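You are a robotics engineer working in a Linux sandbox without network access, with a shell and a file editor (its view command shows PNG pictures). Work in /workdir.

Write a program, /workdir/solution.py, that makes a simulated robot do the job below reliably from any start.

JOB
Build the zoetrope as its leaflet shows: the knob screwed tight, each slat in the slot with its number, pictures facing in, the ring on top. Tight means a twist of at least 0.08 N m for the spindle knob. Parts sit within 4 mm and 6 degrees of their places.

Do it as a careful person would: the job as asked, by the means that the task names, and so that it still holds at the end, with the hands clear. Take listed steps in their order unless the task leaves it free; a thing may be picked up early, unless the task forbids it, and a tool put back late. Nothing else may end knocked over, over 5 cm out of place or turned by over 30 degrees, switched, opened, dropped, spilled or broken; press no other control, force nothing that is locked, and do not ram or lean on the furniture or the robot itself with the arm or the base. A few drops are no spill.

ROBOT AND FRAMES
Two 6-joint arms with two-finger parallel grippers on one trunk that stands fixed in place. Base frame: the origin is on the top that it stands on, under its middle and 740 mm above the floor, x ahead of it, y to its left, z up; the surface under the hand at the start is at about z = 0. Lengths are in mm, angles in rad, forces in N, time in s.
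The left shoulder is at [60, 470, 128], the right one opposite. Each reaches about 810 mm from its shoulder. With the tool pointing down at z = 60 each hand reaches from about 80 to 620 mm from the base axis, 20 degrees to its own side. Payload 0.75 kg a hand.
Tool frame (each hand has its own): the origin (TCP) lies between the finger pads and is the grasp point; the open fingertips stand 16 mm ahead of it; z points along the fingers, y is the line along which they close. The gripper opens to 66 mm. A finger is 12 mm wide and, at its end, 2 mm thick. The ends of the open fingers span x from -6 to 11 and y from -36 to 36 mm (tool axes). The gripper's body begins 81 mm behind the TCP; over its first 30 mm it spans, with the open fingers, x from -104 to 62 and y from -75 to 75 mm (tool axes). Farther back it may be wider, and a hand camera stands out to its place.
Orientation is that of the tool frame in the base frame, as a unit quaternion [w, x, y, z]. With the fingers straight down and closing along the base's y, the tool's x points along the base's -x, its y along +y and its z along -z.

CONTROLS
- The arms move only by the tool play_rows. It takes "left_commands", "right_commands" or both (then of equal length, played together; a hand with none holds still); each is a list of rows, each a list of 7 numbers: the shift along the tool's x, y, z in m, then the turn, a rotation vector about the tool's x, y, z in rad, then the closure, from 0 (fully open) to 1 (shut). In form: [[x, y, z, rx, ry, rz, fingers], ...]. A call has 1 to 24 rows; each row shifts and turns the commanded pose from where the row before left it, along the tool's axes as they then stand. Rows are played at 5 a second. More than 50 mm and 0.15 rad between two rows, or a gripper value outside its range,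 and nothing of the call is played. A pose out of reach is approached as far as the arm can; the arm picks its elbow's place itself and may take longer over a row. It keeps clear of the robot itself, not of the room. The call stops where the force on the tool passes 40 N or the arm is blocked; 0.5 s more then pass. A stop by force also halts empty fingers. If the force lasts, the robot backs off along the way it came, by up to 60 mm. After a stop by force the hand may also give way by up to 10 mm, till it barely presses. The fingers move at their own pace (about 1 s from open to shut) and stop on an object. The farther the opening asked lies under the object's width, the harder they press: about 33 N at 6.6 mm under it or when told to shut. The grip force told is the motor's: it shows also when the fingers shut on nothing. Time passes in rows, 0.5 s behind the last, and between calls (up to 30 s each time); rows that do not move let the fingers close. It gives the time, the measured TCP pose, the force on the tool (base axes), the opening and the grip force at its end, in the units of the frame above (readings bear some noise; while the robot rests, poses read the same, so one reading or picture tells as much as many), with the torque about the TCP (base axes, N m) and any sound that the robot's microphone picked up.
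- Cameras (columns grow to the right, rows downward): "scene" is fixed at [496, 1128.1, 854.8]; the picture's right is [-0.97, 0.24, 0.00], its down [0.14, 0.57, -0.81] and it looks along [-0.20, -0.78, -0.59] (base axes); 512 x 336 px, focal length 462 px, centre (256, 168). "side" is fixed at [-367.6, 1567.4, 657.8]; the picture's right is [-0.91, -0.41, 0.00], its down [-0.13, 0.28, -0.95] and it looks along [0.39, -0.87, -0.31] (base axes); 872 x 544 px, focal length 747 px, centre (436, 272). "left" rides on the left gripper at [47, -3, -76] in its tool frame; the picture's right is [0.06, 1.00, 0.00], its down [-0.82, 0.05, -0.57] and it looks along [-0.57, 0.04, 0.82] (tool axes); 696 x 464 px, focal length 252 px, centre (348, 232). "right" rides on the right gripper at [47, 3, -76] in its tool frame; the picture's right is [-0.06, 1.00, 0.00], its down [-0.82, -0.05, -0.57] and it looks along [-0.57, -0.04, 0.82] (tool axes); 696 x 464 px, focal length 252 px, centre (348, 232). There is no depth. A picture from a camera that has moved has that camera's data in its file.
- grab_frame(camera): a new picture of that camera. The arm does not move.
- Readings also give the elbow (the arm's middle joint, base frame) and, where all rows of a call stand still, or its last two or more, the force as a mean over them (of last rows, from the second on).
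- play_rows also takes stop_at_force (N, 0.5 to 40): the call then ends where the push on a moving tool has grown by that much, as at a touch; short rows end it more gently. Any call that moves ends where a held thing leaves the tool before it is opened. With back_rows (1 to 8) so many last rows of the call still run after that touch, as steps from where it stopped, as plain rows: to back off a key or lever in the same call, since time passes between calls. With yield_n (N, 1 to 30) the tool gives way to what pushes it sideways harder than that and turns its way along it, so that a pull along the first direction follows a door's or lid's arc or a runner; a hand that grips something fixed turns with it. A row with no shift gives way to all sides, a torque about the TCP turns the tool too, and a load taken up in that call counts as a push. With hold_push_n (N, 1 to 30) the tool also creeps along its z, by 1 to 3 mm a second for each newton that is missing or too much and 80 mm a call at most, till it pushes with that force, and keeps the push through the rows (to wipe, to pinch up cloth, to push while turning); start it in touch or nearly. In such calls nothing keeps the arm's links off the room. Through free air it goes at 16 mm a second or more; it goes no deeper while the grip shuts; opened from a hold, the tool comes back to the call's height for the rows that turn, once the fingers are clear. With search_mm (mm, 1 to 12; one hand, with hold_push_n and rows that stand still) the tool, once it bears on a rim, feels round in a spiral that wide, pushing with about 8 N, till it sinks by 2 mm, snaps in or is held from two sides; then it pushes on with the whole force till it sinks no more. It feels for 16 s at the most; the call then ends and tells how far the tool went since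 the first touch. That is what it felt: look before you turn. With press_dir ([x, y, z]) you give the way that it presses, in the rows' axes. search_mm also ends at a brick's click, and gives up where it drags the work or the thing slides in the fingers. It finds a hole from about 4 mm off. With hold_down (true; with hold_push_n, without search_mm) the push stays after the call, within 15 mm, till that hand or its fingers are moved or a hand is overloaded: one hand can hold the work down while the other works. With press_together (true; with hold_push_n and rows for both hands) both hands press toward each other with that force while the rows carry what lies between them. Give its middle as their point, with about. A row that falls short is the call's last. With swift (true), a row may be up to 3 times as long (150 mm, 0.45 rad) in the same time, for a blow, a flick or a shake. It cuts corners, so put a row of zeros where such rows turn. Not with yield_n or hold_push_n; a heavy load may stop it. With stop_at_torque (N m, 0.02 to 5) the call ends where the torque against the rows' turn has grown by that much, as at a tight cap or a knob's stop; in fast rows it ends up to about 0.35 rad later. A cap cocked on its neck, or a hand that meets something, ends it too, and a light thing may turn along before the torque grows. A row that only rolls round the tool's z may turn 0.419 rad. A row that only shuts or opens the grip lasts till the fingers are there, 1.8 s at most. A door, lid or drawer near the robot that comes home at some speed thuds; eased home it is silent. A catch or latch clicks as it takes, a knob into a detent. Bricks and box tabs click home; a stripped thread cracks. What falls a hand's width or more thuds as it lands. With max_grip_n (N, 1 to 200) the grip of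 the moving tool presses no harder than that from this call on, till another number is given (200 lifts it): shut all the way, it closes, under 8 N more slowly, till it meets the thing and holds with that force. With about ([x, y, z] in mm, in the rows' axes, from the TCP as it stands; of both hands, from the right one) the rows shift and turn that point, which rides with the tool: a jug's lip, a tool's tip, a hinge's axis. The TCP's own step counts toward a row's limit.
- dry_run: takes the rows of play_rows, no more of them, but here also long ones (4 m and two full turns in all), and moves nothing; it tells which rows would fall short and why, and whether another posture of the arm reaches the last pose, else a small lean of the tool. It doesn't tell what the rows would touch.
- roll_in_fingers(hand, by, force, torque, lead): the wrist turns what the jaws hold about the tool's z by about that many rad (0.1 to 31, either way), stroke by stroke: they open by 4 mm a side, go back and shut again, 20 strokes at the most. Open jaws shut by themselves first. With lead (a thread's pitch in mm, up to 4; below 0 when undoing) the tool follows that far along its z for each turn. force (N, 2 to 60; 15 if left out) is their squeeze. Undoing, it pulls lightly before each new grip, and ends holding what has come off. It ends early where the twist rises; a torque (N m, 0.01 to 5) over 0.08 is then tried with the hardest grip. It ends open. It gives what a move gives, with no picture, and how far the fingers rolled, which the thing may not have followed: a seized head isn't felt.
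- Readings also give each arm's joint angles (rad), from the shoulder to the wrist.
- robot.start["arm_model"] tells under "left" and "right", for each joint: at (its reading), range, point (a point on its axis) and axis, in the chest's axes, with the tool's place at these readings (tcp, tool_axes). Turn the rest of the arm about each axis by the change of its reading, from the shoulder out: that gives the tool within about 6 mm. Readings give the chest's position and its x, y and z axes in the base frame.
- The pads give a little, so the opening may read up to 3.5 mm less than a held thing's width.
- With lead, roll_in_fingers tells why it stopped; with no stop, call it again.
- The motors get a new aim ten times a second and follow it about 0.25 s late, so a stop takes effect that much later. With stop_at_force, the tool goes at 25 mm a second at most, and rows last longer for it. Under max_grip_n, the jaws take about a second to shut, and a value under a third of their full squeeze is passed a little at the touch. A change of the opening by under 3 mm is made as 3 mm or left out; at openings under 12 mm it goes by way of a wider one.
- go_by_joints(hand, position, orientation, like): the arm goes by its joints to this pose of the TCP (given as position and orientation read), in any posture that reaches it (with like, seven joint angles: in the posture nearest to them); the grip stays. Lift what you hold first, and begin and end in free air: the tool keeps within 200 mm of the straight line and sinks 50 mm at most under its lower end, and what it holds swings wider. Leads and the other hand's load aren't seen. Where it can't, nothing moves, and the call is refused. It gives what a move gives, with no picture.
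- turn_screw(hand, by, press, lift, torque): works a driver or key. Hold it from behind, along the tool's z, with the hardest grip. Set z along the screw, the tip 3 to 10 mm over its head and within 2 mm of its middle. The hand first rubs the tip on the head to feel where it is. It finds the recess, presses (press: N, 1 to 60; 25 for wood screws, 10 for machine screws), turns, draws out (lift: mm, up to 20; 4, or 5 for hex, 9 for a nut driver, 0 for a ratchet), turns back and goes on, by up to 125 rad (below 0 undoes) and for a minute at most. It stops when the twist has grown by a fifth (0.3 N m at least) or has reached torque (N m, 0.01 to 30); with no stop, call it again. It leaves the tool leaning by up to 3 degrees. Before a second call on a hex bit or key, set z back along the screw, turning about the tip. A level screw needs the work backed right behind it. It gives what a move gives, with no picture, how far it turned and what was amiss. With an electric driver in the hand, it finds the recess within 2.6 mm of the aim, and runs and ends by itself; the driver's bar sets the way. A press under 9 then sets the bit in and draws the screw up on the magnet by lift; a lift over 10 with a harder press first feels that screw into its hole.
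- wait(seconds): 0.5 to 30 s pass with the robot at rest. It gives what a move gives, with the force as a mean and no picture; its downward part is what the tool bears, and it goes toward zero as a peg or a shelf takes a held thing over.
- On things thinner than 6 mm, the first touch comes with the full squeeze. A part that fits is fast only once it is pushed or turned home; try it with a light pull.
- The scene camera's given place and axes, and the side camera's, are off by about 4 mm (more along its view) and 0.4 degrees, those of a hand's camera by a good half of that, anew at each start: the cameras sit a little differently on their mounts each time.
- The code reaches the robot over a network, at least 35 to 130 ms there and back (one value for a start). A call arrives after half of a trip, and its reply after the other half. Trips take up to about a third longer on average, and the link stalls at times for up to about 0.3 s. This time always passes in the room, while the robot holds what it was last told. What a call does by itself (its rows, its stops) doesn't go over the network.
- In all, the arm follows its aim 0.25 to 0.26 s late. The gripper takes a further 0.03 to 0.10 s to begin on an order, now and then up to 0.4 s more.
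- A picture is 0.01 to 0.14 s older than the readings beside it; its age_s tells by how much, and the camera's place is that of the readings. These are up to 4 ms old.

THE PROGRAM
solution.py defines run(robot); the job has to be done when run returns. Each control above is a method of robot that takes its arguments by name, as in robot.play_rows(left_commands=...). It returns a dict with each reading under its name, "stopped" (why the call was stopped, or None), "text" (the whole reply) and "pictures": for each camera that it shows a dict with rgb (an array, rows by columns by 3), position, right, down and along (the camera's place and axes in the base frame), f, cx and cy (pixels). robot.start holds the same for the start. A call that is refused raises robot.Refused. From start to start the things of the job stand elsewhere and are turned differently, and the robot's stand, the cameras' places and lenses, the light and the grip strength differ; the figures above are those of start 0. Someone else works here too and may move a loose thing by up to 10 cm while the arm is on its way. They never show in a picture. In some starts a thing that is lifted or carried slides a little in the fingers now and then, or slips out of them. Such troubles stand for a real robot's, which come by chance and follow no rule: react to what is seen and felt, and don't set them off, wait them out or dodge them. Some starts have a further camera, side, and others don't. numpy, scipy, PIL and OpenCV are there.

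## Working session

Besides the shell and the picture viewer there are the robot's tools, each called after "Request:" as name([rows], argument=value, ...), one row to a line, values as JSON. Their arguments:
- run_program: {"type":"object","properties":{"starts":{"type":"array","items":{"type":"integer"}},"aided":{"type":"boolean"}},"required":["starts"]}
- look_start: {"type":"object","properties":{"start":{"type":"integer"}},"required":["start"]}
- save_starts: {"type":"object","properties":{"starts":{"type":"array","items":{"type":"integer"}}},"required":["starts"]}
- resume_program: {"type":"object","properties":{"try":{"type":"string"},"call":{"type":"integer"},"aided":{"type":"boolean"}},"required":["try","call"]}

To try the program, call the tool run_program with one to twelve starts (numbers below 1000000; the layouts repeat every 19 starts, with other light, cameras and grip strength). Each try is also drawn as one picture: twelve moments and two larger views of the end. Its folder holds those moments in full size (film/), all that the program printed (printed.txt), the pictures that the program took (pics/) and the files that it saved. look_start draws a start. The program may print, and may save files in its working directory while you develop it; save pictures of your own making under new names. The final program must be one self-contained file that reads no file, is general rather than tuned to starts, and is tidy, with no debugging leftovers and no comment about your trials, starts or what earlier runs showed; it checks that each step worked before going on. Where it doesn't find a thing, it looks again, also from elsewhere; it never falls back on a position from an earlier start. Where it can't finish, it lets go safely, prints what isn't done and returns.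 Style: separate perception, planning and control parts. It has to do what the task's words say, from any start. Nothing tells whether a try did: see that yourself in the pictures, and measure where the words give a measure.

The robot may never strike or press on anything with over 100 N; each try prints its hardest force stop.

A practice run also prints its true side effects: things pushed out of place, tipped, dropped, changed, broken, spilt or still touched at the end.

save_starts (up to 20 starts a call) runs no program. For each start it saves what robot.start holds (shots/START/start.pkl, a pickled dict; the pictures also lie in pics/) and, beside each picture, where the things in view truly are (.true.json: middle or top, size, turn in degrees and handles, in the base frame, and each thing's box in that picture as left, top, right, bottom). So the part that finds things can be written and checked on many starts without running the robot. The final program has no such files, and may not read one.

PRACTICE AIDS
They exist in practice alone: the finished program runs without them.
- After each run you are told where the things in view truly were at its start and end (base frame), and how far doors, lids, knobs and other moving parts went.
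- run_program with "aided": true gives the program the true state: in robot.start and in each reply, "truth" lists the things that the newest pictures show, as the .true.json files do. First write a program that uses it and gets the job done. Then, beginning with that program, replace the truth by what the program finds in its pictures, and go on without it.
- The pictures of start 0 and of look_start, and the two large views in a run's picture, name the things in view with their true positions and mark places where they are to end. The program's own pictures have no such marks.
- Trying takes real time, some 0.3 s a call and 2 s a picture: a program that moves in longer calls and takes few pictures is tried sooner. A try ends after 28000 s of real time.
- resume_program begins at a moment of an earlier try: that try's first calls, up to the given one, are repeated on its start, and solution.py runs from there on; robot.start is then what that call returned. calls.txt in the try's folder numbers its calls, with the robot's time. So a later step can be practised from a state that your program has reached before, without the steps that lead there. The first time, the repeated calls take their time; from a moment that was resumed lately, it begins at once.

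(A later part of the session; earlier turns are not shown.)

```bash
cd /workdir && cat src/80_handle.py
```

```text
# ======================================================================================
# Control: handling the parts
# ======================================================================================

def tolerance(tilt, yaw, across, height):
    return np.array([tilt * DEG, tilt * DEG, yaw * DEG, across, across, height])


class Fitter:
    """Takes parts, carries them and fits them."""

    TOUCHED = spread(np.array([0.5, 0.5, 3]) * DEG, (0.8, 0.8, 0.1))    # how far a touch may shift the disc
    STROKE = 2.55       # the wrist rolls from minus this to plus this
    TIGHT = 0.2         # N m as the wrist reads it, its own friction included
    SEATED = np.array([6, 6, 3.5])          # how far from its seat a part may show that the spindle or a slot guides
    CENTRED = np.array([3.6, 3.6, 3.0])     # the same for the ring, which has play on the slats

    def __init__(self, calibration, scene, planner, mover, lookout):
        self.calibration, self.scene, self.planner = calibration, scene, planner
        self.mover, self.lookout = mover, lookout
        self.last_arm = None        # the one that mounted the newest part

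    # ----- taking and letting go

    @staticmethod
    def descend(arm, tool):
        """Lowers the open hand to a pose. False where something keeps it higher."""
        arm.glide(arm.above(tool, 12))
        arm.settle(arm.above(tool, 12), tolerance(1.2, 2, 0.9, 2.5))
        for _ in range(3):
            left = arm.tool[2, 3] - tool[2, 3]
            if left < 1.2 or not arm.lower(left, 1 + int(left / 5), free=left > 6):
                break
        arm.relax()
        return arm.tool[2, 3] - tool[2, 3] < 4

    def close_on(self, arm, tool, width):
        """Lowers the open hand to a pose and shuts it. False, with the hand open again, where it didn't get the thing."""
        gap = arm.gap
        if self.descend(arm, tool):
            arm.set_gap(0)
            if max(width - 4.2, 0.9) < arm.gap < width + 2:
                return True
        else:
            arm.shunned.append(arm.joints)
        arm.set_gap(gap)
        self.rise(arm)
        return False

    def rise(self, arm, height=STAND_OFF):
        """Lifts the hand straight up, or by the shoulder alone where that is out of reach."""
        if self.calibration.joints_for(arm.side, shifted(arm.tool, height * Z), 0.04) is None:
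            arm.lower(-height, 6, free=True)
        else:
            arm.glide(shifted(arm.tool, height * Z), 10)

    def check_grip(self, arm):
        name = arm.load
        if arm.gap < max(grip_width(name) - 5, 0.9):
            arm.load = None
            self.scene.hints[name] = [arm.tool[:3, 3] * (1, 1, 0), *self.scene.hints.get(name, [])]
            raise Trouble(f"the {title(name)} slipped out of the hand")

    def get_clear(self, arm):
        """Frees a hand after a step has failed."""
        if arm.load and arm.load != "cloth":
            with contextlib.suppress(Trouble):
                self.check_grip(arm)
        if not arm.load:
            arm.set_gap(min(FULL_GAP, arm.gap + 14))
        if self.planner.room(arm).gap(arm.tool) < 15:
            self.rise(arm)

    def let_go(self, arm, spare=16):
        arm.relax()
        arm.set_gap(grip_width(arm.load) + spare)
        arm.load = None

    def leave_mounted(self, arm, spare=16):
        self.last_arm = arm
        self.scene.mounted.append(arm.load)
        self.let_go(arm, spare)

    def take_hold(self, name):
        """Shuts a hand on a loose part; gives the arm, and the tool's pose in the part's frame."""
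        for _ in range(6):
            if self.scene.frame(name) is None:
                self.lookout.find(name)
            planned = self.scene.frame(name)
            if planned is None:
                raise Trouble(f"the {title(name)} is nowhere to be seen")
            arm, hold, gap = choose_grip(self.planner, name)
            arm.set_gap(gap)
            self.mover.travel(arm, shifted(planned @ hold, STAND_OFF * Z))
            if not self.lookout.refit(arm.look(), name):
                self.lookout.find(name)
                continue
            change = twist_between(planned, self.scene.frame(name))
            if length(change[3:]) > 8 or length(change[:3]) > 8 * DEG:
                continue
            if self.close_on(arm, self.scene.frame(name) @ hold, grip_width(name)):
                return arm, hold
            self.lookout.find(name)
        raise Trouble(f"the {title(name)} could not be taken")

    def pick(self, name):
        """Takes a loose part and lifts it; gives the arm that holds it."""
        for arm in self.mover.arms:
            if arm.load == name:
                return arm
        arm, hold = self.take_hold(name)
        off = twist_between(pose(), inverse(arm.tool) @ self.scene.frame(name) @ hold)
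        arm.load, arm.in_hand = name, twisted(pose(), off * (0, 1, 0, 1, 0, 1)) @ inverse(hold)    # the pads square the rest
        arm.as_taken, arm.origin = arm.in_hand, self.scene.frame(name)
        self.scene.forget(name)
        self.rise(arm, 60 if name in NUMBERS else STAND_OFF)
        self.check_grip(arm)
        return arm

    def put_down(self, arm, frame):
        """Stands the part in hand in a free place, or a slat in its rack."""
        name, tool = arm.load, frame @ inverse(arm.in_hand)
        clear, across = (RACK_BAR - BOARD_TOP + 6, 0.7) if name in NUMBERS else (8, 2)
        self.mover.travel(arm, shifted(tool, (clear + 32) * Z))
        arm.glide(shifted(tool, (clear + 2) * Z), 10)
        arm.settle(arm.above(tool, clear), tolerance(1, 2 * across, across, 2.5), arm.in_hand[:3, 3])
        self.check_grip(arm)
        arm.lower(arm.load_frame[2, 3] - frame[2, 3] + 4)
        place = arm.load_frame[:3, 3]
        frame = pose((*place[:2], self.scene.floor(place)), frame[:3, :3])
        self.let_go(arm)
        if name in self.lookout.LOOSE:
            self.calibration.set_landmark(name, frame, self.lookout.LOOSE[name] / 400)
        else:
            self.scene.places[name] = frame
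        self.rise(arm, 55)

    def put_aside(self, arm):
        if arm.load in TUBES and arm.in_hand[2, 2] > 0:
            arm.in_hand = arm.in_hand @ pose(TUBES[arm.load].height * Z, turn(math.pi * X))
        self.put_down(arm, choose_spot(self.planner, arm))

    def put_back(self, arm):
        if arm.load in NUMBERS:
            self.put_down(arm, arm.origin)
        elif arm.load == "cloth":
            self.lay_cloth(arm, arm.origin)
        elif arm.load:
            self.put_aside(arm)

    def pick_upright(self, name):
        """Takes a part with the fingers along its axis; one that needs a slanted grip is stood up first."""
        for _ in range(3):
            arm = self.pick(name)
            if arm.in_hand[2, 2] < -math.cos(10 * DEG):
                return arm
            self.put_aside(arm)
        raise Trouble(f"the {name} does not stay upright")

    def bring_foot_near(self):
        """Slides the foot, which is too heavy to carry, to where both hands reach it well."""
        if not way_to_better_site(self.planner):
            return
        arm, _ = self.take_hold("foot")
        for spot in way_to_better_site(self.planner):
            start = arm.tool
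            arm.drag(spot - self.scene.axis)
            self.scene.landmarks["foot"] = shifted(self.scene.frame("foot"), (arm.tool - start)[:3, 3] * (1, 1, 0))
        self.calibration.loosen("foot", spread(0, (3, 3, 0)))
        arm.set_gap(30)
        self.rise(arm, 65)
        self.lookout.study(arm, "foot", self.lookout.STUDY[:2])

    # ----- cloths

    def carry_cloth(self, arm, start, goal, deeper=0.0):
        """Pinches a cloth's middle, lifts it clear and lays it down at another place."""
        first, second = choose_cloth_way(self.planner, arm, start, goal)
        arm.set_gap(FULL_GAP)
        self.mover.travel(arm, shifted(first, 2 * CLOTH_HEIGHT * Z))
        arm.glide(shifted(first, -deeper * Z), 10)
        arm.set_gap(0)
        arm.load, arm.in_hand, arm.origin = "cloth", pose(), first
        self.scene.places.pop("cloth", None)
        self.rise(arm, CLOTH_HANG)
        self.lay_cloth(arm, second)

    def lay_cloth(self, arm, tool):
        self.mover.travel(arm, shifted(tool, CLOTH_HANG * Z))
        arm.glide(tool, 10)
        self.let_go(arm, FULL_GAP)
        self.rise(arm, 2 * CLOTH_HEIGHT)

    def take_cloth_off(self, home):
        """Lays a cloth on a free spot."""
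        arm = self.mover.nearest(home)[0]
        for deeper, spot in itertools.product((0, 6, 12), free_spots(self.planner, arm, CLOTH_RADIUS + 15)[:1]):
            self.carry_cloth(arm, home, spot, deeper)
            if self.lookout.cloth_near(home) is None:
                self.scene.places["cloth"] = pose(spot)
                return
        raise Trouble("the cloth cannot be taken off")

    def put_cloth_back(self, home):
        """Lays the cloth where it was, and shifts it while its middle shows too far from there."""
        arm, spot = self.mover.nearest(home)[0], self.scene.frame("cloth")[:3, 3]
        for deeper in (6, 6, 12, 12):
            self.carry_cloth(arm, spot, home, deeper)
            middle = self.lookout.cloth_near(home)
            if middle is not None:
                if length(middle - home) < 25:
                    return
                spot = middle
        raise Trouble("the cloth is not back in its place")

    # ----- the parts on the spindle

    def lower_onto_spindle(self, arm, yaw, miss):
        """Sets the part in hand on the spindle's tip. Gives the function from its height to the tool's pose."""
        def tool_at(height):
            return pose(self.scene.axis + miss + height * Z, turn(yaw * Z)) @ inverse(arm.in_hand)

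        for _ in range(4):
            before = self.scene.axis
            if length(twist_between(arm.tool, tool_at(SPINDLE_TOP + 16))[3:]) > 20:
                self.mover.travel(arm, tool_at(SPINDLE_TOP + 25))
            arm.glide(tool_at(SPINDLE_TOP + 12))
            self.check_grip(arm)
            view = self.lookout.check_load(arm)
            self.lookout.confirm_base(arm, None if arm.load == "disc" else view)
            if length(self.scene.axis - before) < 6:
                break
        arm.settle(arm.above(tool_at(SPINDLE_TOP), 6), tolerance(0.8, 4, 0.45, 2), arm.in_hand[:3, 3], 10)
        arm.lower(arm.load_frame[2, 3] - SPINDLE_TOP + (7 if arm.load == "knob" else 10), 5)
        self.check_grip(arm)
        self.calibration.loosen(self.scene.base, self.TOUCHED if self.scene.base == "disc" else spread(0, (0.6, 0.6, 0)))
        return tool_at

    @staticmethod
    def misses():
        """The shifts of the aim for one try after another."""
        return np.r_[np.zeros((2, 3)), rim(4), rim(4) @ turn(math.pi / 4 * Z) * 1.8]

    def slip_on(self, name):
        """Puts the bearing, the disc or the spacer on the spindle."""
        if "disc" not in self.scene.mounted:
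            self.bring_foot_near()
        arm = self.pick_upright(name)
        slot_one_at_work = work_seat(self.planner)[:3, :3] @ turn(30 * DEG * Z)
        _, frame = choose_placing(self.planner, arm, pose(self.scene.axis + SPINDLE_TOP * Z, slot_one_at_work),
                                  0.8 if name == "disc" else 0)
        if frame is None:
            raise Trouble("the spindle is out of reach")
        for miss in self.misses():
            tool_at = self.lower_onto_spindle(arm, heading(frame[:3, 0]), miss)
            if SPINDLE_TOP - 4.5 < arm.load_frame[2, 3] < SPINDLE_TOP - 1.5:
                arm.lower(10)
            if arm.load_frame[2, 3] > SPINDLE_TOP - 4.5 and name != "disc":
                arm.feel_round(3)
            if arm.load_frame[2, 3] < SPINDLE_TOP - 4.5:
                break
            self.rise(arm, 14)
        else:
            raise Trouble(f"the {name} does not go onto the spindle")
        arm.glide(tool_at(SEATS[name] - 3), 6, free=False)
        if name == "disc":
            frame = pose(self.scene.axis + SEATS[name] * Z, turn(heading(arm.load_frame[:3, 0]) * Z))
            self.calibration.set_landmark(name, frame, spread(np.array([1, 1, 8]) * DEG, (1.5, 1.5, 0.3)))
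        self.leave_mounted(arm)
        arm.glide(tool_at(SPINDLE_TOP + 25))

    def check_disc(self):
        """Has both hands measure the disc in its place, which also readies them for the work on it."""
        self.lookout.study(self.last_arm, "disc", self.lookout.STUDY[:2])
        self.lookout.study(self.mover.other(self.last_arm), "disc")

    def check_seat(self, name):
        """Looks whether a part that was let go sits in its place; one that doesn't counts as loose again."""
        allowed = self.CENTRED if name == "ring" else self.SEATED
        offset = self.lookout.offset_from_seat(self.last_arm, name, allowed)
        if offset is None or length(offset / allowed) > 1:
            self.scene.mounted.remove(name)
            self.scene.hints[name] = [self.scene.axis]
            if offset is not None and name != "knob":
                self.scene.places[name] = shifted(self.scene.seat(name), offset)
            raise Trouble(f"the {title(name)} does not sit in its place")

    def start_knob(self):
        """Turns the knob onto the thread, and pulls to feel that it has taken."""
        arm = self.pick_upright("knob")
        facing = heading(self.scene.axis - arm.chain.shoulder)
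        yaw = heading((pose(axes=tool_axes(facing + self.STROKE)) @ arm.in_hand)[:3, 0])
        for miss in self.misses():
            self.lower_onto_spindle(arm, yaw, miss)
            arm.roll(self.STROKE - arm.aim[5], 0.3)
            resting = arm.tool[2, 3]
            arm.relax()
            arm.lower(-6, 2)
            risen = arm.tool[2, 3] - resting
            self.check_grip(arm)
            if risen < 2.5:
                break
            self.rise(arm, 14)
            arm.roll(-self.STROKE - arm.aim[5])
        else:
            raise Trouble("the knob does not take the thread")
        arm.lower(4, 1)
        self.leave_mounted(arm)

    def tighten_knob(self):
        """Turns the knob stroke by stroke till the wrist feels it tight."""
        arm, height, wide = self.last_arm, SEATS["knob"] + FINGER_TIP + 2.5, grip_width("knob") + 16
        for _ in range(14):
            arm.set_gap(wide)
            if length(arm.tool[:3, 3] - self.scene.axis - height * Z) > 15:
                self.lookout.confirm_base(arm)
                axes = tool_axes(heading(self.scene.axis - arm.chain.shoulder))
                self.mover.travel(arm, pose(self.scene.axis + (height + STAND_OFF) * Z, axes))
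                arm.set_gap(wide)
            arm.roll(-self.STROKE - arm.aim[5])
            self.calibration.loosen("disc", self.TOUCHED)
            self.lookout.sight(arm.look(), "disc")
            axes = turn_onto(arm.tool[:3, 2], -Z) @ arm.tool[:3, :3]
            arm.settle(pose(self.scene.axis + height * Z, axes), tolerance(0.8, 6, 0.7, 1.5))
            arm.set_gap(0)
            if arm.gap < grip_width("knob") - 5:
                self.scene.mounted.remove("knob")
                raise Trouble("the knob is not on the spindle")
            arm.lower(3, 1)
            if not arm.roll(self.STROKE - arm.aim[5], 0.22, stop_at_torque=0.12) or abs(arm.moment[2]) > 0.12:
                for _ in range(12):
                    arm.roll(0.04)
                    if abs(arm.moment[2]) > self.TIGHT:
                        arm.set_gap(wide)
                        arm.relax()
                        self.rise(arm)
                        self.calibration.loosen("disc", spread(np.array([0.5, 0.5, 20]) * DEG, (1.5, 1.5, 0.1)))
                        return
        raise Trouble("the knob does not get tight")

    # ----- the slats

    def swing_round(self, arm, angle):
        """Carries the hand round the spindle, and with it the disc that it has hold of."""
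        count = 1 + int(abs(angle) / (5 * DEG))
        turns = [turned_about(self.scene.axis, angle * (i + 1) / count * Z) for i in range(count)]
        start = arm.tool
        arm.follow([arm.joints_for(each @ start) for each in turns], 12, free=False)
        angle = wrapped(heading(arm.tool[:3, 3] - self.scene.axis) - heading(start[:3, 3] - self.scene.axis))
        self.scene.turn_disc(angle)
        self.calibration.loosen("disc", self.TOUCHED)

    def bring_slot_round(self, number):
        """Turns the disc, by its rim or by a slat, till a slot is near the work place."""
        for _ in range(6):
            angle = turn_to_work(self.planner, number)
            if abs(angle) < 20 * DEG and self.lookout.dial_read:
                return
            if abs(angle) >= 20 * DEG:
                angle = float(np.clip(angle, -1.7, 1.7))
                (arm, hold, gap), width = choose_turning(self.planner, angle)
                arm.set_gap(gap)
                self.mover.travel(arm, shifted(self.scene.frame("disc") @ hold, STAND_OFF * Z))
                before = self.scene.frame("disc")
                seen = self.lookout.sight(arm.look(), "disc")
                if seen and length(twist_between(before, self.scene.frame("disc")) * (0, 0, 60, 1, 1, 1)) < 8 \
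                        and self.close_on(arm, self.scene.frame("disc") @ hold, width):
                    self.swing_round(arm, angle)
                    arm.relax()
                    arm.set_gap(gap)
                    self.rise(arm)
            self.lookout.confirm_base(self.mover.nearest(self.scene.axis)[0])
        raise Trouble(f"slot {number} does not come round")

    def insert_slat(self, number):
        self.bring_slot_round(number)
        arm = self.pick(number)

        def mouth():
            frame = self.scene.frame("disc") @ slot_frame(number)
            return pose(frame[:3, 3], turn(heading(frame[:3, 0]) * Z))

        def tool_at(height, out=0.0, along=0.0):
            return mouth() @ pose((out, along, height)) @ inverse(arm.in_hand)

        def depth():
            return mouth()[2, 3] - arm.load_frame[2, 3]

        for attempt, (out, along, _) in enumerate(self.misses() * (1, 1.6, 0)):
            if attempt in (2, 6):
                self.rise(arm, 80)
                self.lookout.check_slat_face(arm)
                self.mover.park(self.mover.other(arm))
            for _ in range(4):
                before = mouth()
                if length(twist_between(arm.tool, tool_at(10, 10))[3:]) > 20:
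                    self.mover.travel(arm, max((tool_at(14, away) for away in (35, 28, 21)), key=self.planner.room(arm).gap))
                arm.glide(tool_at(10, 21))
                self.check_grip(arm)
                self.lookout.confirm_base(arm, self.lookout.check_load(arm))
                if length(mouth()[:3, 3] - before[:3, 3]) < 6:
                    break
            arm.glide(tool_at(7, out, along), 10)
            arm.settle(arm.above(tool_at(0, out, along), 5), tolerance(1, 1.2, 0.6, 2.2), arm.in_hand[:3, 3])
            arm.lower(9 - depth(), 4)
            self.calibration.loosen("disc", self.TOUCHED)
            self.check_grip(arm)
            if depth() > 3:
                arm.lower(SLOT_DEPTH + 6 - depth())
                if depth() > SLOT_DEPTH - 3:
                    break
            self.rise(arm, depth() + 10)
        else:
            raise Trouble(f"slat {number} does not go into its slot")
        if number + 1 in NUMBERS:
            arm.relax()
            self.swing_round(arm, np.clip(turn_to_work(self.planner, number + 1), -0.9, 0.9))
            arm.lower(4, 1)
        self.leave_mounted(arm, 14)
        self.rise(arm)

    # ----- the ring

    def lay_ring(self):
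        arm = self.pick("ring")
        tops = SEATS["disc"] + RIM_TOP - SLOT_DEPTH + SLAT_HEIGHT
        _, frame = choose_placing(self.planner, arm, self.scene.seat("ring"))
        if frame is None:
            raise Trouble("the drum is out of reach")

        def tool_at(height, miss=0):
            return pose(self.scene.axis + miss + height * Z, frame[:3, :3]) @ inverse(arm.in_hand)

        for miss in self.misses() * 2:
            for _ in range(4):
                before = self.scene.axis
                if length(twist_between(arm.tool, tool_at(tops + 15))[3:]) > 20:
                    self.mover.travel(arm, tool_at(tops + 28))
                self.check_grip(arm)
                self.lookout.check_load(arm, self.lookout.confirm_base(arm))
                if length(self.scene.axis - before) < 6:
                    break
            arm.glide(tool_at(tops + 8, miss), 10)
            arm.settle(arm.above(tool_at(tops - 4, miss), 10), tolerance(0.7, 4, 0.8, 2.5), arm.in_hand[:3, 3])
            arm.lower(arm.load_frame[2, 3] - SEATS["ring"] + 5, 6)
            self.calibration.loosen("disc", self.TOUCHED)
            if arm.load_frame[2, 3] < SEATS["ring"] + 4:
                break
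            self.rise(arm, 20)
        else:
            raise Trouble("the ring does not go over the slats")
        self.leave_mounted(arm, 14)
        self.rise(arm)

    def centre_ring(self):
        """Pushes the ring to the middle by closing the fingers loosely round its wall; a firm grip would swing it."""
        for _ in range(4):
            offset = self.lookout.offset_from_seat(self.last_arm, "ring", 0.6 * self.CENTRED)
            if offset is None or length(offset / self.CENTRED) < 0.6 or offset[2] > self.CENTRED[2]:
                return
            arm, hold, gap = choose_centring(self.planner, offset * (1, 1, 0))
            self.last_arm, tool = arm, self.scene.seat("ring") @ hold
            arm.set_gap(gap)
            self.mover.travel(arm, shifted(tool, STAND_OFF * Z))
            if self.descend(arm, tool):
                arm.set_gap(grip_width("ring"))
                arm.set_gap(gap)
            self.rise(arm)
```

```bash
cd /workdir && cat src/90_job.py src/60_arm.py; cat dev/ed.py dev/sum.sh
```

```text
# ======================================================================================
# The job
# ======================================================================================

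class Job:
    """The leaflet's steps in their order, each tried again after a mishap."""

    ORDER = ("bearing", "disc", "spacer", "knob", *NUMBERS, "ring")
    TRIES = 4

    def __init__(self, robot):
        start = robot.start
        chest = pose(start["chest position"], np.array(start["chest axes"]).T)
        self.mishaps, self.done = (Trouble, robot.Refused, ValueError), []
        self.calibration = Calibration({side: Chain(start["arm_model"][side], chest) for side in SIDES})
        self.arms = [Arm(robot, side, self.calibration) for side in SIDES]
        self.scene = Scene(self.calibration)
        self.planner = Planner(self.scene, self.arms)
        self.mover = Mover(self.planner)
        self.lookout = Lookout(self.calibration, self.scene, self.planner, self.mover)
        self.fitter = Fitter(self.calibration, self.scene, self.planner, self.mover, self.lookout)

    def prepare(self):
        self.lookout.survey()
        self.lookout.read_racks()
        self.lookout.find("ring")
        for name in TUBES:
            with contextlib.suppress(Trouble):
                self.lookout.find(name)
        for place in self.scene.cloths:
            if self.under(place, 1.6 * CLOTH_RADIUS):
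                home = self.lookout.cloth_near(place)
                if home is not None and self.under(home, CLOTH_RADIUS):
                    self.uncover(home)
        for name in TUBES:
            if name not in self.scene.places:
                raise Trouble(f"the {name} is nowhere to be seen")

    def under(self, place, radius):
        """The small parts that lie this near a place, or are not found and so may."""
        return [name for name in TUBES
                if name not in self.scene.places or length(self.scene.frame(name)[:3, 3] - place) < radius]

    def uncover(self, home):
        """Takes a cloth off, stands the small parts that lay under or beside it in the open, and lays it back."""
        self.fitter.take_cloth_off(home)
        for name in self.under(home, 2 * CLOTH_RADIUS):
            self.scene.hints.setdefault(name, [home])
            with contextlib.suppress(Trouble):
                self.lookout.find(name)
                self.attempt(lambda: self.fitter.put_aside(self.fitter.pick(name)))
        try:
            self.fitter.put_cloth_back(home)
        except Trouble as trouble:
            print(f"Not done: {trouble}.")

    def mount(self, name):
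        """Puts a part on, unless an earlier try got that far; then secures it and checks it."""
        if name not in self.scene.mounted:
            if name in NUMBERS:
                self.fitter.insert_slat(name)
            elif name == "knob":
                self.fitter.start_knob()
            elif name == "ring":
                self.fitter.lay_ring()
            else:
                self.fitter.slip_on(name)
        if name == "knob":
            self.fitter.tighten_knob()
        elif name == "ring":
            self.fitter.centre_ring()
        if name == "disc":
            self.fitter.check_disc()
        else:
            self.fitter.check_seat(name)

    def attempt(self, step, *arguments):
        for tries_left in reversed(range(self.TRIES)):
            try:
                return step(*arguments)
            except self.mishaps:
                for arm in self.arms:
                    with contextlib.suppress(*self.mishaps):
                        self.fitter.get_clear(arm)
                if not tries_left:
                    raise

    def build(self):
        for arm in self.arms:
            self.attempt(self.lookout.calibrate_mount, arm)
        self.attempt(self.prepare)
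        for name in self.ORDER:
            self.attempt(self.mount, name)
            self.done.append(name)

    def withdraw(self):
        """Puts down what is still held and takes both hands clear."""
        for step, arm in itertools.product((self.fitter.put_back, self.mover.park), self.arms):
            with contextlib.suppress(*self.mishaps):
                self.attempt(step, arm)


def run(robot):
    job = Job(robot)
    try:
        job.build()
        print("The zoetrope is built.")
    except job.mishaps as trouble:
        undone = [title(name) for name in job.ORDER if name not in job.done]
        print(f"Stopped: {trouble}. Not done: {', '.join(undone)}.")
    finally:
        job.withdraw()


# ======================================================================================
# Control: one arm
# ======================================================================================

class Arm:
    """Moves one hand through true poses, making up for its joints' friction and errors."""

    SLACK = np.array([3, 10, 7, 3, 3, 3]) / 1000    # a joint stops this far short of its aim,
    SAG = np.array([0, 8, 0, 0, 0, 0]) / 1000       # and gravity adds this
    JITTER = np.array([2, 2.5, 2.5, 2, 2, 2]) / 1000
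    SHOULDER, ROLL = np.eye(6)[[1, 5]]
    SUBSETS = [np.array(bits) for bits in itertools.product((False, True), repeat=6)]

    def __init__(self, robot, side, calibration):
        self.robot, self.side, self.calibration = robot, side, calibration
        self.chain = calibration.chains[side]
        self.closure, self.parked = 0.0, False
        self.load = self.origin = None          # what it holds, and where that stood
        self.in_hand = self.as_taken = None     # that thing's pose in the tool's frame, now and at first
        self.camera_offsets, self.casts = [], []
        self.shunned = []       # joint angles at which, or on the way to which, it was stopped
        self.take(robot.start)
        self.aim = self.joints.copy()

    def take(self, reply):
        """Stores a reply's readings, with the joint angles refined by the tool's finer pose reading."""
        w, x, y, z = reply[self.side + "_orientation"]
        read = pose(reply[self.side + "_position"], Rotation.from_quat([x, y, z, w]).as_matrix())
        joints = np.array(reply[self.side + "_joint angles"])[Chain.USED]
        weights = np.repeat([1.0, 0.012], 3)
        slopes = np.r_[self.chain.jacobian(joints, read[:3, 3]) * weights[:, None], np.eye(6)]
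        misfit = np.r_[twist_between(self.chain.forward(joints), read) * weights, np.zeros(6)]
        self.joints = joints + np.linalg.lstsq(slopes, misfit, rcond=None)[0]
        self.read = pose(read[:3, 3], self.chain.forward(self.joints)[:3, :3])
        self.gap = reply[self.side + "_finger_gap"]
        self.moment = np.array(reply[self.side + "_moment"])
        return reply

    @property
    def tool(self):
        return self.calibration.true_tool(self.side, self.joints, self.read)

    @property
    def load_frame(self):
        return self.tool @ self.in_hand

    def joints_for(self, tool, margin=0.03):
        joints = self.calibration.joints_for(self.side, tool, margin)
        if joints is None:
            raise Trouble(f"the {self.side} hand cannot reach {np.round(tool[:3, 3])}")
        return joints

    def picture(self):
        return self.robot.grab_frame(camera=self.side)["pictures"][self.side]

    def look(self):
        """A new view from this hand, with the fingers masked."""
        picture = self.picture()
        axes = np.array([picture["right"], picture["down"], picture["along"]]).T
        read = pose(picture["position"], Rotation.from_matrix(axes).as_matrix()) @ inverse(CAMERA[self.side])
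        self.camera_offsets.append(read[:3, 3] - self.read[:3, 3])
        view = View(picture, None)
        view.side, view.joints, view.gap = self.side, self.joints, self.gap
        view.read = shifted(read, -np.median(self.camera_offsets, axis=0))
        self.calibration.refresh(view)
        view = view.without(carry(view.tool, hull) for hull in finger_hulls(self.gap))
        self.casts += [cast for cast in [table_cast(view)] if cast is not None]
        if self.casts:
            cast = np.median(self.casts, 0).astype(np.float32)
            view.rgb = np.minimum(view.rgb * cast, 255 * cast.min())    # what is overexposed stays colourless
        return view

    def play(self, aims, **options):
        """Commands these joint angles, one row each. False where the arm was stopped."""
        for first in range(0, len(aims), 24):
            poses = [self.chain.forward(aim) for aim in [self.aim, *aims[first:first + 24]]]
            steps = [inverse(before) @ after for before, after in zip(poses, poses[1:])]
            rows = [[*map(float, np.r_[step[:3, 3] / 1000, turn_of(step[:3, :3])]), self.closure] for step in steps]
            if self.take(self.robot.play_rows(**{self.side + "_commands": rows}, **options))["stopped"]:
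                self.aim = self.joints.copy()
                return False
            self.aim = np.array(aims[first:first + 24][-1])
        return True

    def paced(self, corners, speed):
        """Joint angles along a polyline, one for each row, easing in and out; speed is in mm a row."""
        fine = [corners[0]]
        for before, after in zip(corners, corners[1:]):
            count = 1 + int(np.abs(after - before).max() / 0.1)
            fine += [before + (after - before) * (i + 1) / count for i in range(count)]
        poses = [self.chain.forward(joints) for joints in fine]
        twists = [twist_between(before, after) for before, after in zip(poses, poses[1:])]
        rows = np.r_[0, np.cumsum([max(length(t[3:]) / speed, length(t[:3]) / min(0.11, speed / 150), 1e-6)
                                   for t in twists])]
        ramp = [0.4, 0.7] if rows[-1] > 3 else []
        shares = np.cumsum(ramp + [1.0] * math.ceil(rows[-1] - 2 * sum(ramp)) + ramp[::-1])
        return np.array([np.interp(shares / shares[-1] * rows[-1], rows, joint) for joint in np.array(fine).T]).T

    def follow(self, corners, speed=35.0, free=True, **options):
        """Takes the joints through these readings; a move in free air also corrects the idea of the aim."""
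        path = self.paced([self.joints, *corners], speed)
        way, aims = np.clip((self.aim + self.SAG - self.joints) / self.SLACK, -1, 1), []
        for before, after in zip([self.joints, *path], path):
            way = np.clip(way + (after - before) / 0.002, -1, 1)
            aims.append(after + way * self.SLACK - self.SAG)
        done = self.play(aims, **options)
        if done and free:
            self.aim = self.aim + 0.8 * (self.joints - path[-1])
        return done

    def glide(self, tool, speed=15.0, free=True, **options):
        """Moves the tool along a straight line."""
        start = self.tool
        twist = twist_between(start, tool)
        count = 1 + int(max(length(twist[3:]) / 15, length(twist[:3]) / 0.1))
        corners = [self.joints_for(twisted(start, twist * (i + 1) / count)) for i in range(count)]
        return self.follow(corners, speed, free, **options)

    def nudge(self, change, rows=1, free=True, **options):
        """Moves some joints a little and lets the others rest."""
        wanted = self.joints + change
        start = self.joints + np.sign(change) * self.SLACK - self.SAG
        done = self.play([start + change * (i + 1) / rows for i in range(rows)], **options)
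        if done and free:
            self.aim = self.aim + 0.5 * (self.joints - wanted) * (change != 0)
        return done

    def settle(self, tool, tolerance, point=(0, 0, 0), tries=8):
        """Corrects the pose with as few joints as will do. The tolerance is a twist at a point of the tool."""
        for attempt in range(tries + 1):
            now, wanted = self.tool @ pose(point), tool @ pose(point)
            error = twist_between(now, wanted) / tolerance
            if np.abs(error).max() < 1 or attempt == tries:
                return np.abs(error).max() < 1
            if length(wanted[:3, 3] - now[:3, 3]) > 15:
                self.glide(tool)
                continue
            slopes = self.chain.jacobian(self.joints, now[:3, 3]) / np.asarray(tolerance)[:, None]
            options = []
            for subset in self.SUBSETS[1:]:
                change = np.zeros(6)
                change[subset] = np.linalg.lstsq(np.r_[slopes[:, subset], np.eye(subset.sum()) / 0.05],
                                                 np.r_[error, np.zeros(subset.sum())], rcond=None)[0]
                jitter = ((slopes * self.JITTER)[:, subset] ** 2).sum()
                options.append((length(error - slopes @ change) ** 2 + 0.15 * jitter, change))
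            self.nudge(min(options, key=lambda option: option[0])[1])

    def set_gap(self, gap):
        """Opens or shuts the fingers and waits for them."""
        closure = float(np.clip(1 - gap / FULL_GAP, 0, 1))
        if closure != self.closure:
            self.closure = closure
            self.play([self.aim] * 2)

    def relax(self):
        """Takes back whatever the command has beyond where the tool is."""
        self.follow([self.joints])

    def above(self, tool, depth):
        """The pose from which the shoulder alone lowers the tool to this one."""
        joints = self.joints_for(tool) - self.SHOULDER * depth / length((tool[:3, 3] - self.chain.shoulder)[:2])
        return self.calibration.true_tool(self.side, joints, self.chain.forward(joints))

    def lower(self, depth, rows=3, free=False):
        """Lowers the tool by the shoulder alone, which keeps its course and presses softly."""
        return self.nudge(self.SHOULDER * depth / length((self.tool[:3, 3] - self.chain.shoulder)[:2]), rows, free)

    def roll(self, angle, step=0.4, **options):
        """Turns the last joint's aim and leaves the others."""
        rows = math.ceil(abs(angle) / step)
        return self.play([self.aim + self.ROLL * angle * (i + 1) / rows for i in range(rows)], **options)

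    def drag(self, shift):
        """Slides a heavy thing over the table, taking some of its weight and leading it as far as it trails."""
        start, lead, count = self.tool, 10 * Z, 1 + int(length(shift) / 20)
        for share in np.minimum(np.arange(1, count + 3) / count, 1):
            goal = shifted(start, shift * share)
            if not self.play(self.paced([self.aim, self.joints_for(shifted(goal, lead)) - self.SAG], 6)):
                break
            lead = np.clip(lead + 0.6 * (goal - self.tool)[:3, 3] * (1, 1, 0), -25, 25)
        self.relax()

    def feel_round(self, width):
        """Presses lightly and feels in a spiral for a hole."""
        self.play([self.aim] * 3, hold_push_n=5, search_mm=width)
        self.aim = self.joints.copy()


class Mover:
    """Takes the hands across the table, one at a time."""

    def __init__(self, planner):
        self.planner, self.arms = planner, planner.arms

    def other(self, arm):
        return next(each for each in self.arms if each is not arm)

    def nearest(self, point):
        """The arms without a load, the one nearest to a point first."""
        return sorted((arm for arm in self.arms if not arm.load), key=lambda arm: length(point - arm.chain.shoulder))

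    def travel(self, arm, tool):
        other = self.other(arm)
        if not other.load:
            self.park(other)
        arm.parked = False
        if not arm.follow(self.planner.route(arm, arm.joints_for(tool))):
            arm.shunned.append(arm.joints_for(tool))
            raise Trouble(f"the {arm.side} hand was stopped on its way")

    def park(self, arm):
        if not arm.parked:
            sign = np.sign(arm.chain.shoulder[1])
            goal = arm.joints_for(pose((300, 340 * sign, 260), tool_axes(-0.5 * sign)))
            arm.parked = arm.follow(self.planner.route(arm, goal))
import glob
def sub(old, new, count=1):
    hits = [f for f in sorted(glob.glob('/workdir/src/*.py')) if old in open(f).read()]
    assert len(hits) == 1 and (count is None or open(hits[0]).read().count(old) == count), (hits, old[:80], [open(h).read().count(old) for h in hits])
    s = open(hits[0]).read(); open(hits[0], 'w').write(s.replace(old, new))
def redef(head, new):
    """Replaces the def (or method) that begins with head."""
    hits = [f for f in sorted(glob.glob('/workdir/src/*.py')) if head in open(f).read()]
    assert len(hits) == 1 and open(hits[0]).read().count(head) == 1, (hits, head)
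    L = open(hits[0]).read().split('\n'); i = next(i for i, l in enumerate(L) if head in l); ind = len(L[i]) - len(L[i].lstrip()); j = i + 1
    while j < len(L) and (not L[j].strip() or len(L[j]) - len(L[j].lstrip()) > ind): j += 1
    while not L[j - 1].strip(): j -= 1
    new = new.strip('\n')
    if not new:
        while j < len(L) - 1 and not L[j].strip(): j += 1
    L[i:j] = new.split('\n') if new else []; open(hits[0], 'w').write('\n'.join(L))
#!/bin/bash
for d in /workdir/runs/$1_start*; do echo "== $(basename $d)"; grep -E "TROUBLE|CRASH|ValueError|Refused|END|STOPPED" $d/out.txt | grep -v "torque grew" | sed 's/(the readings are.*//; s/  */ /g' | cut -c1-${2:-190} | tail -${3:-7}; done
```

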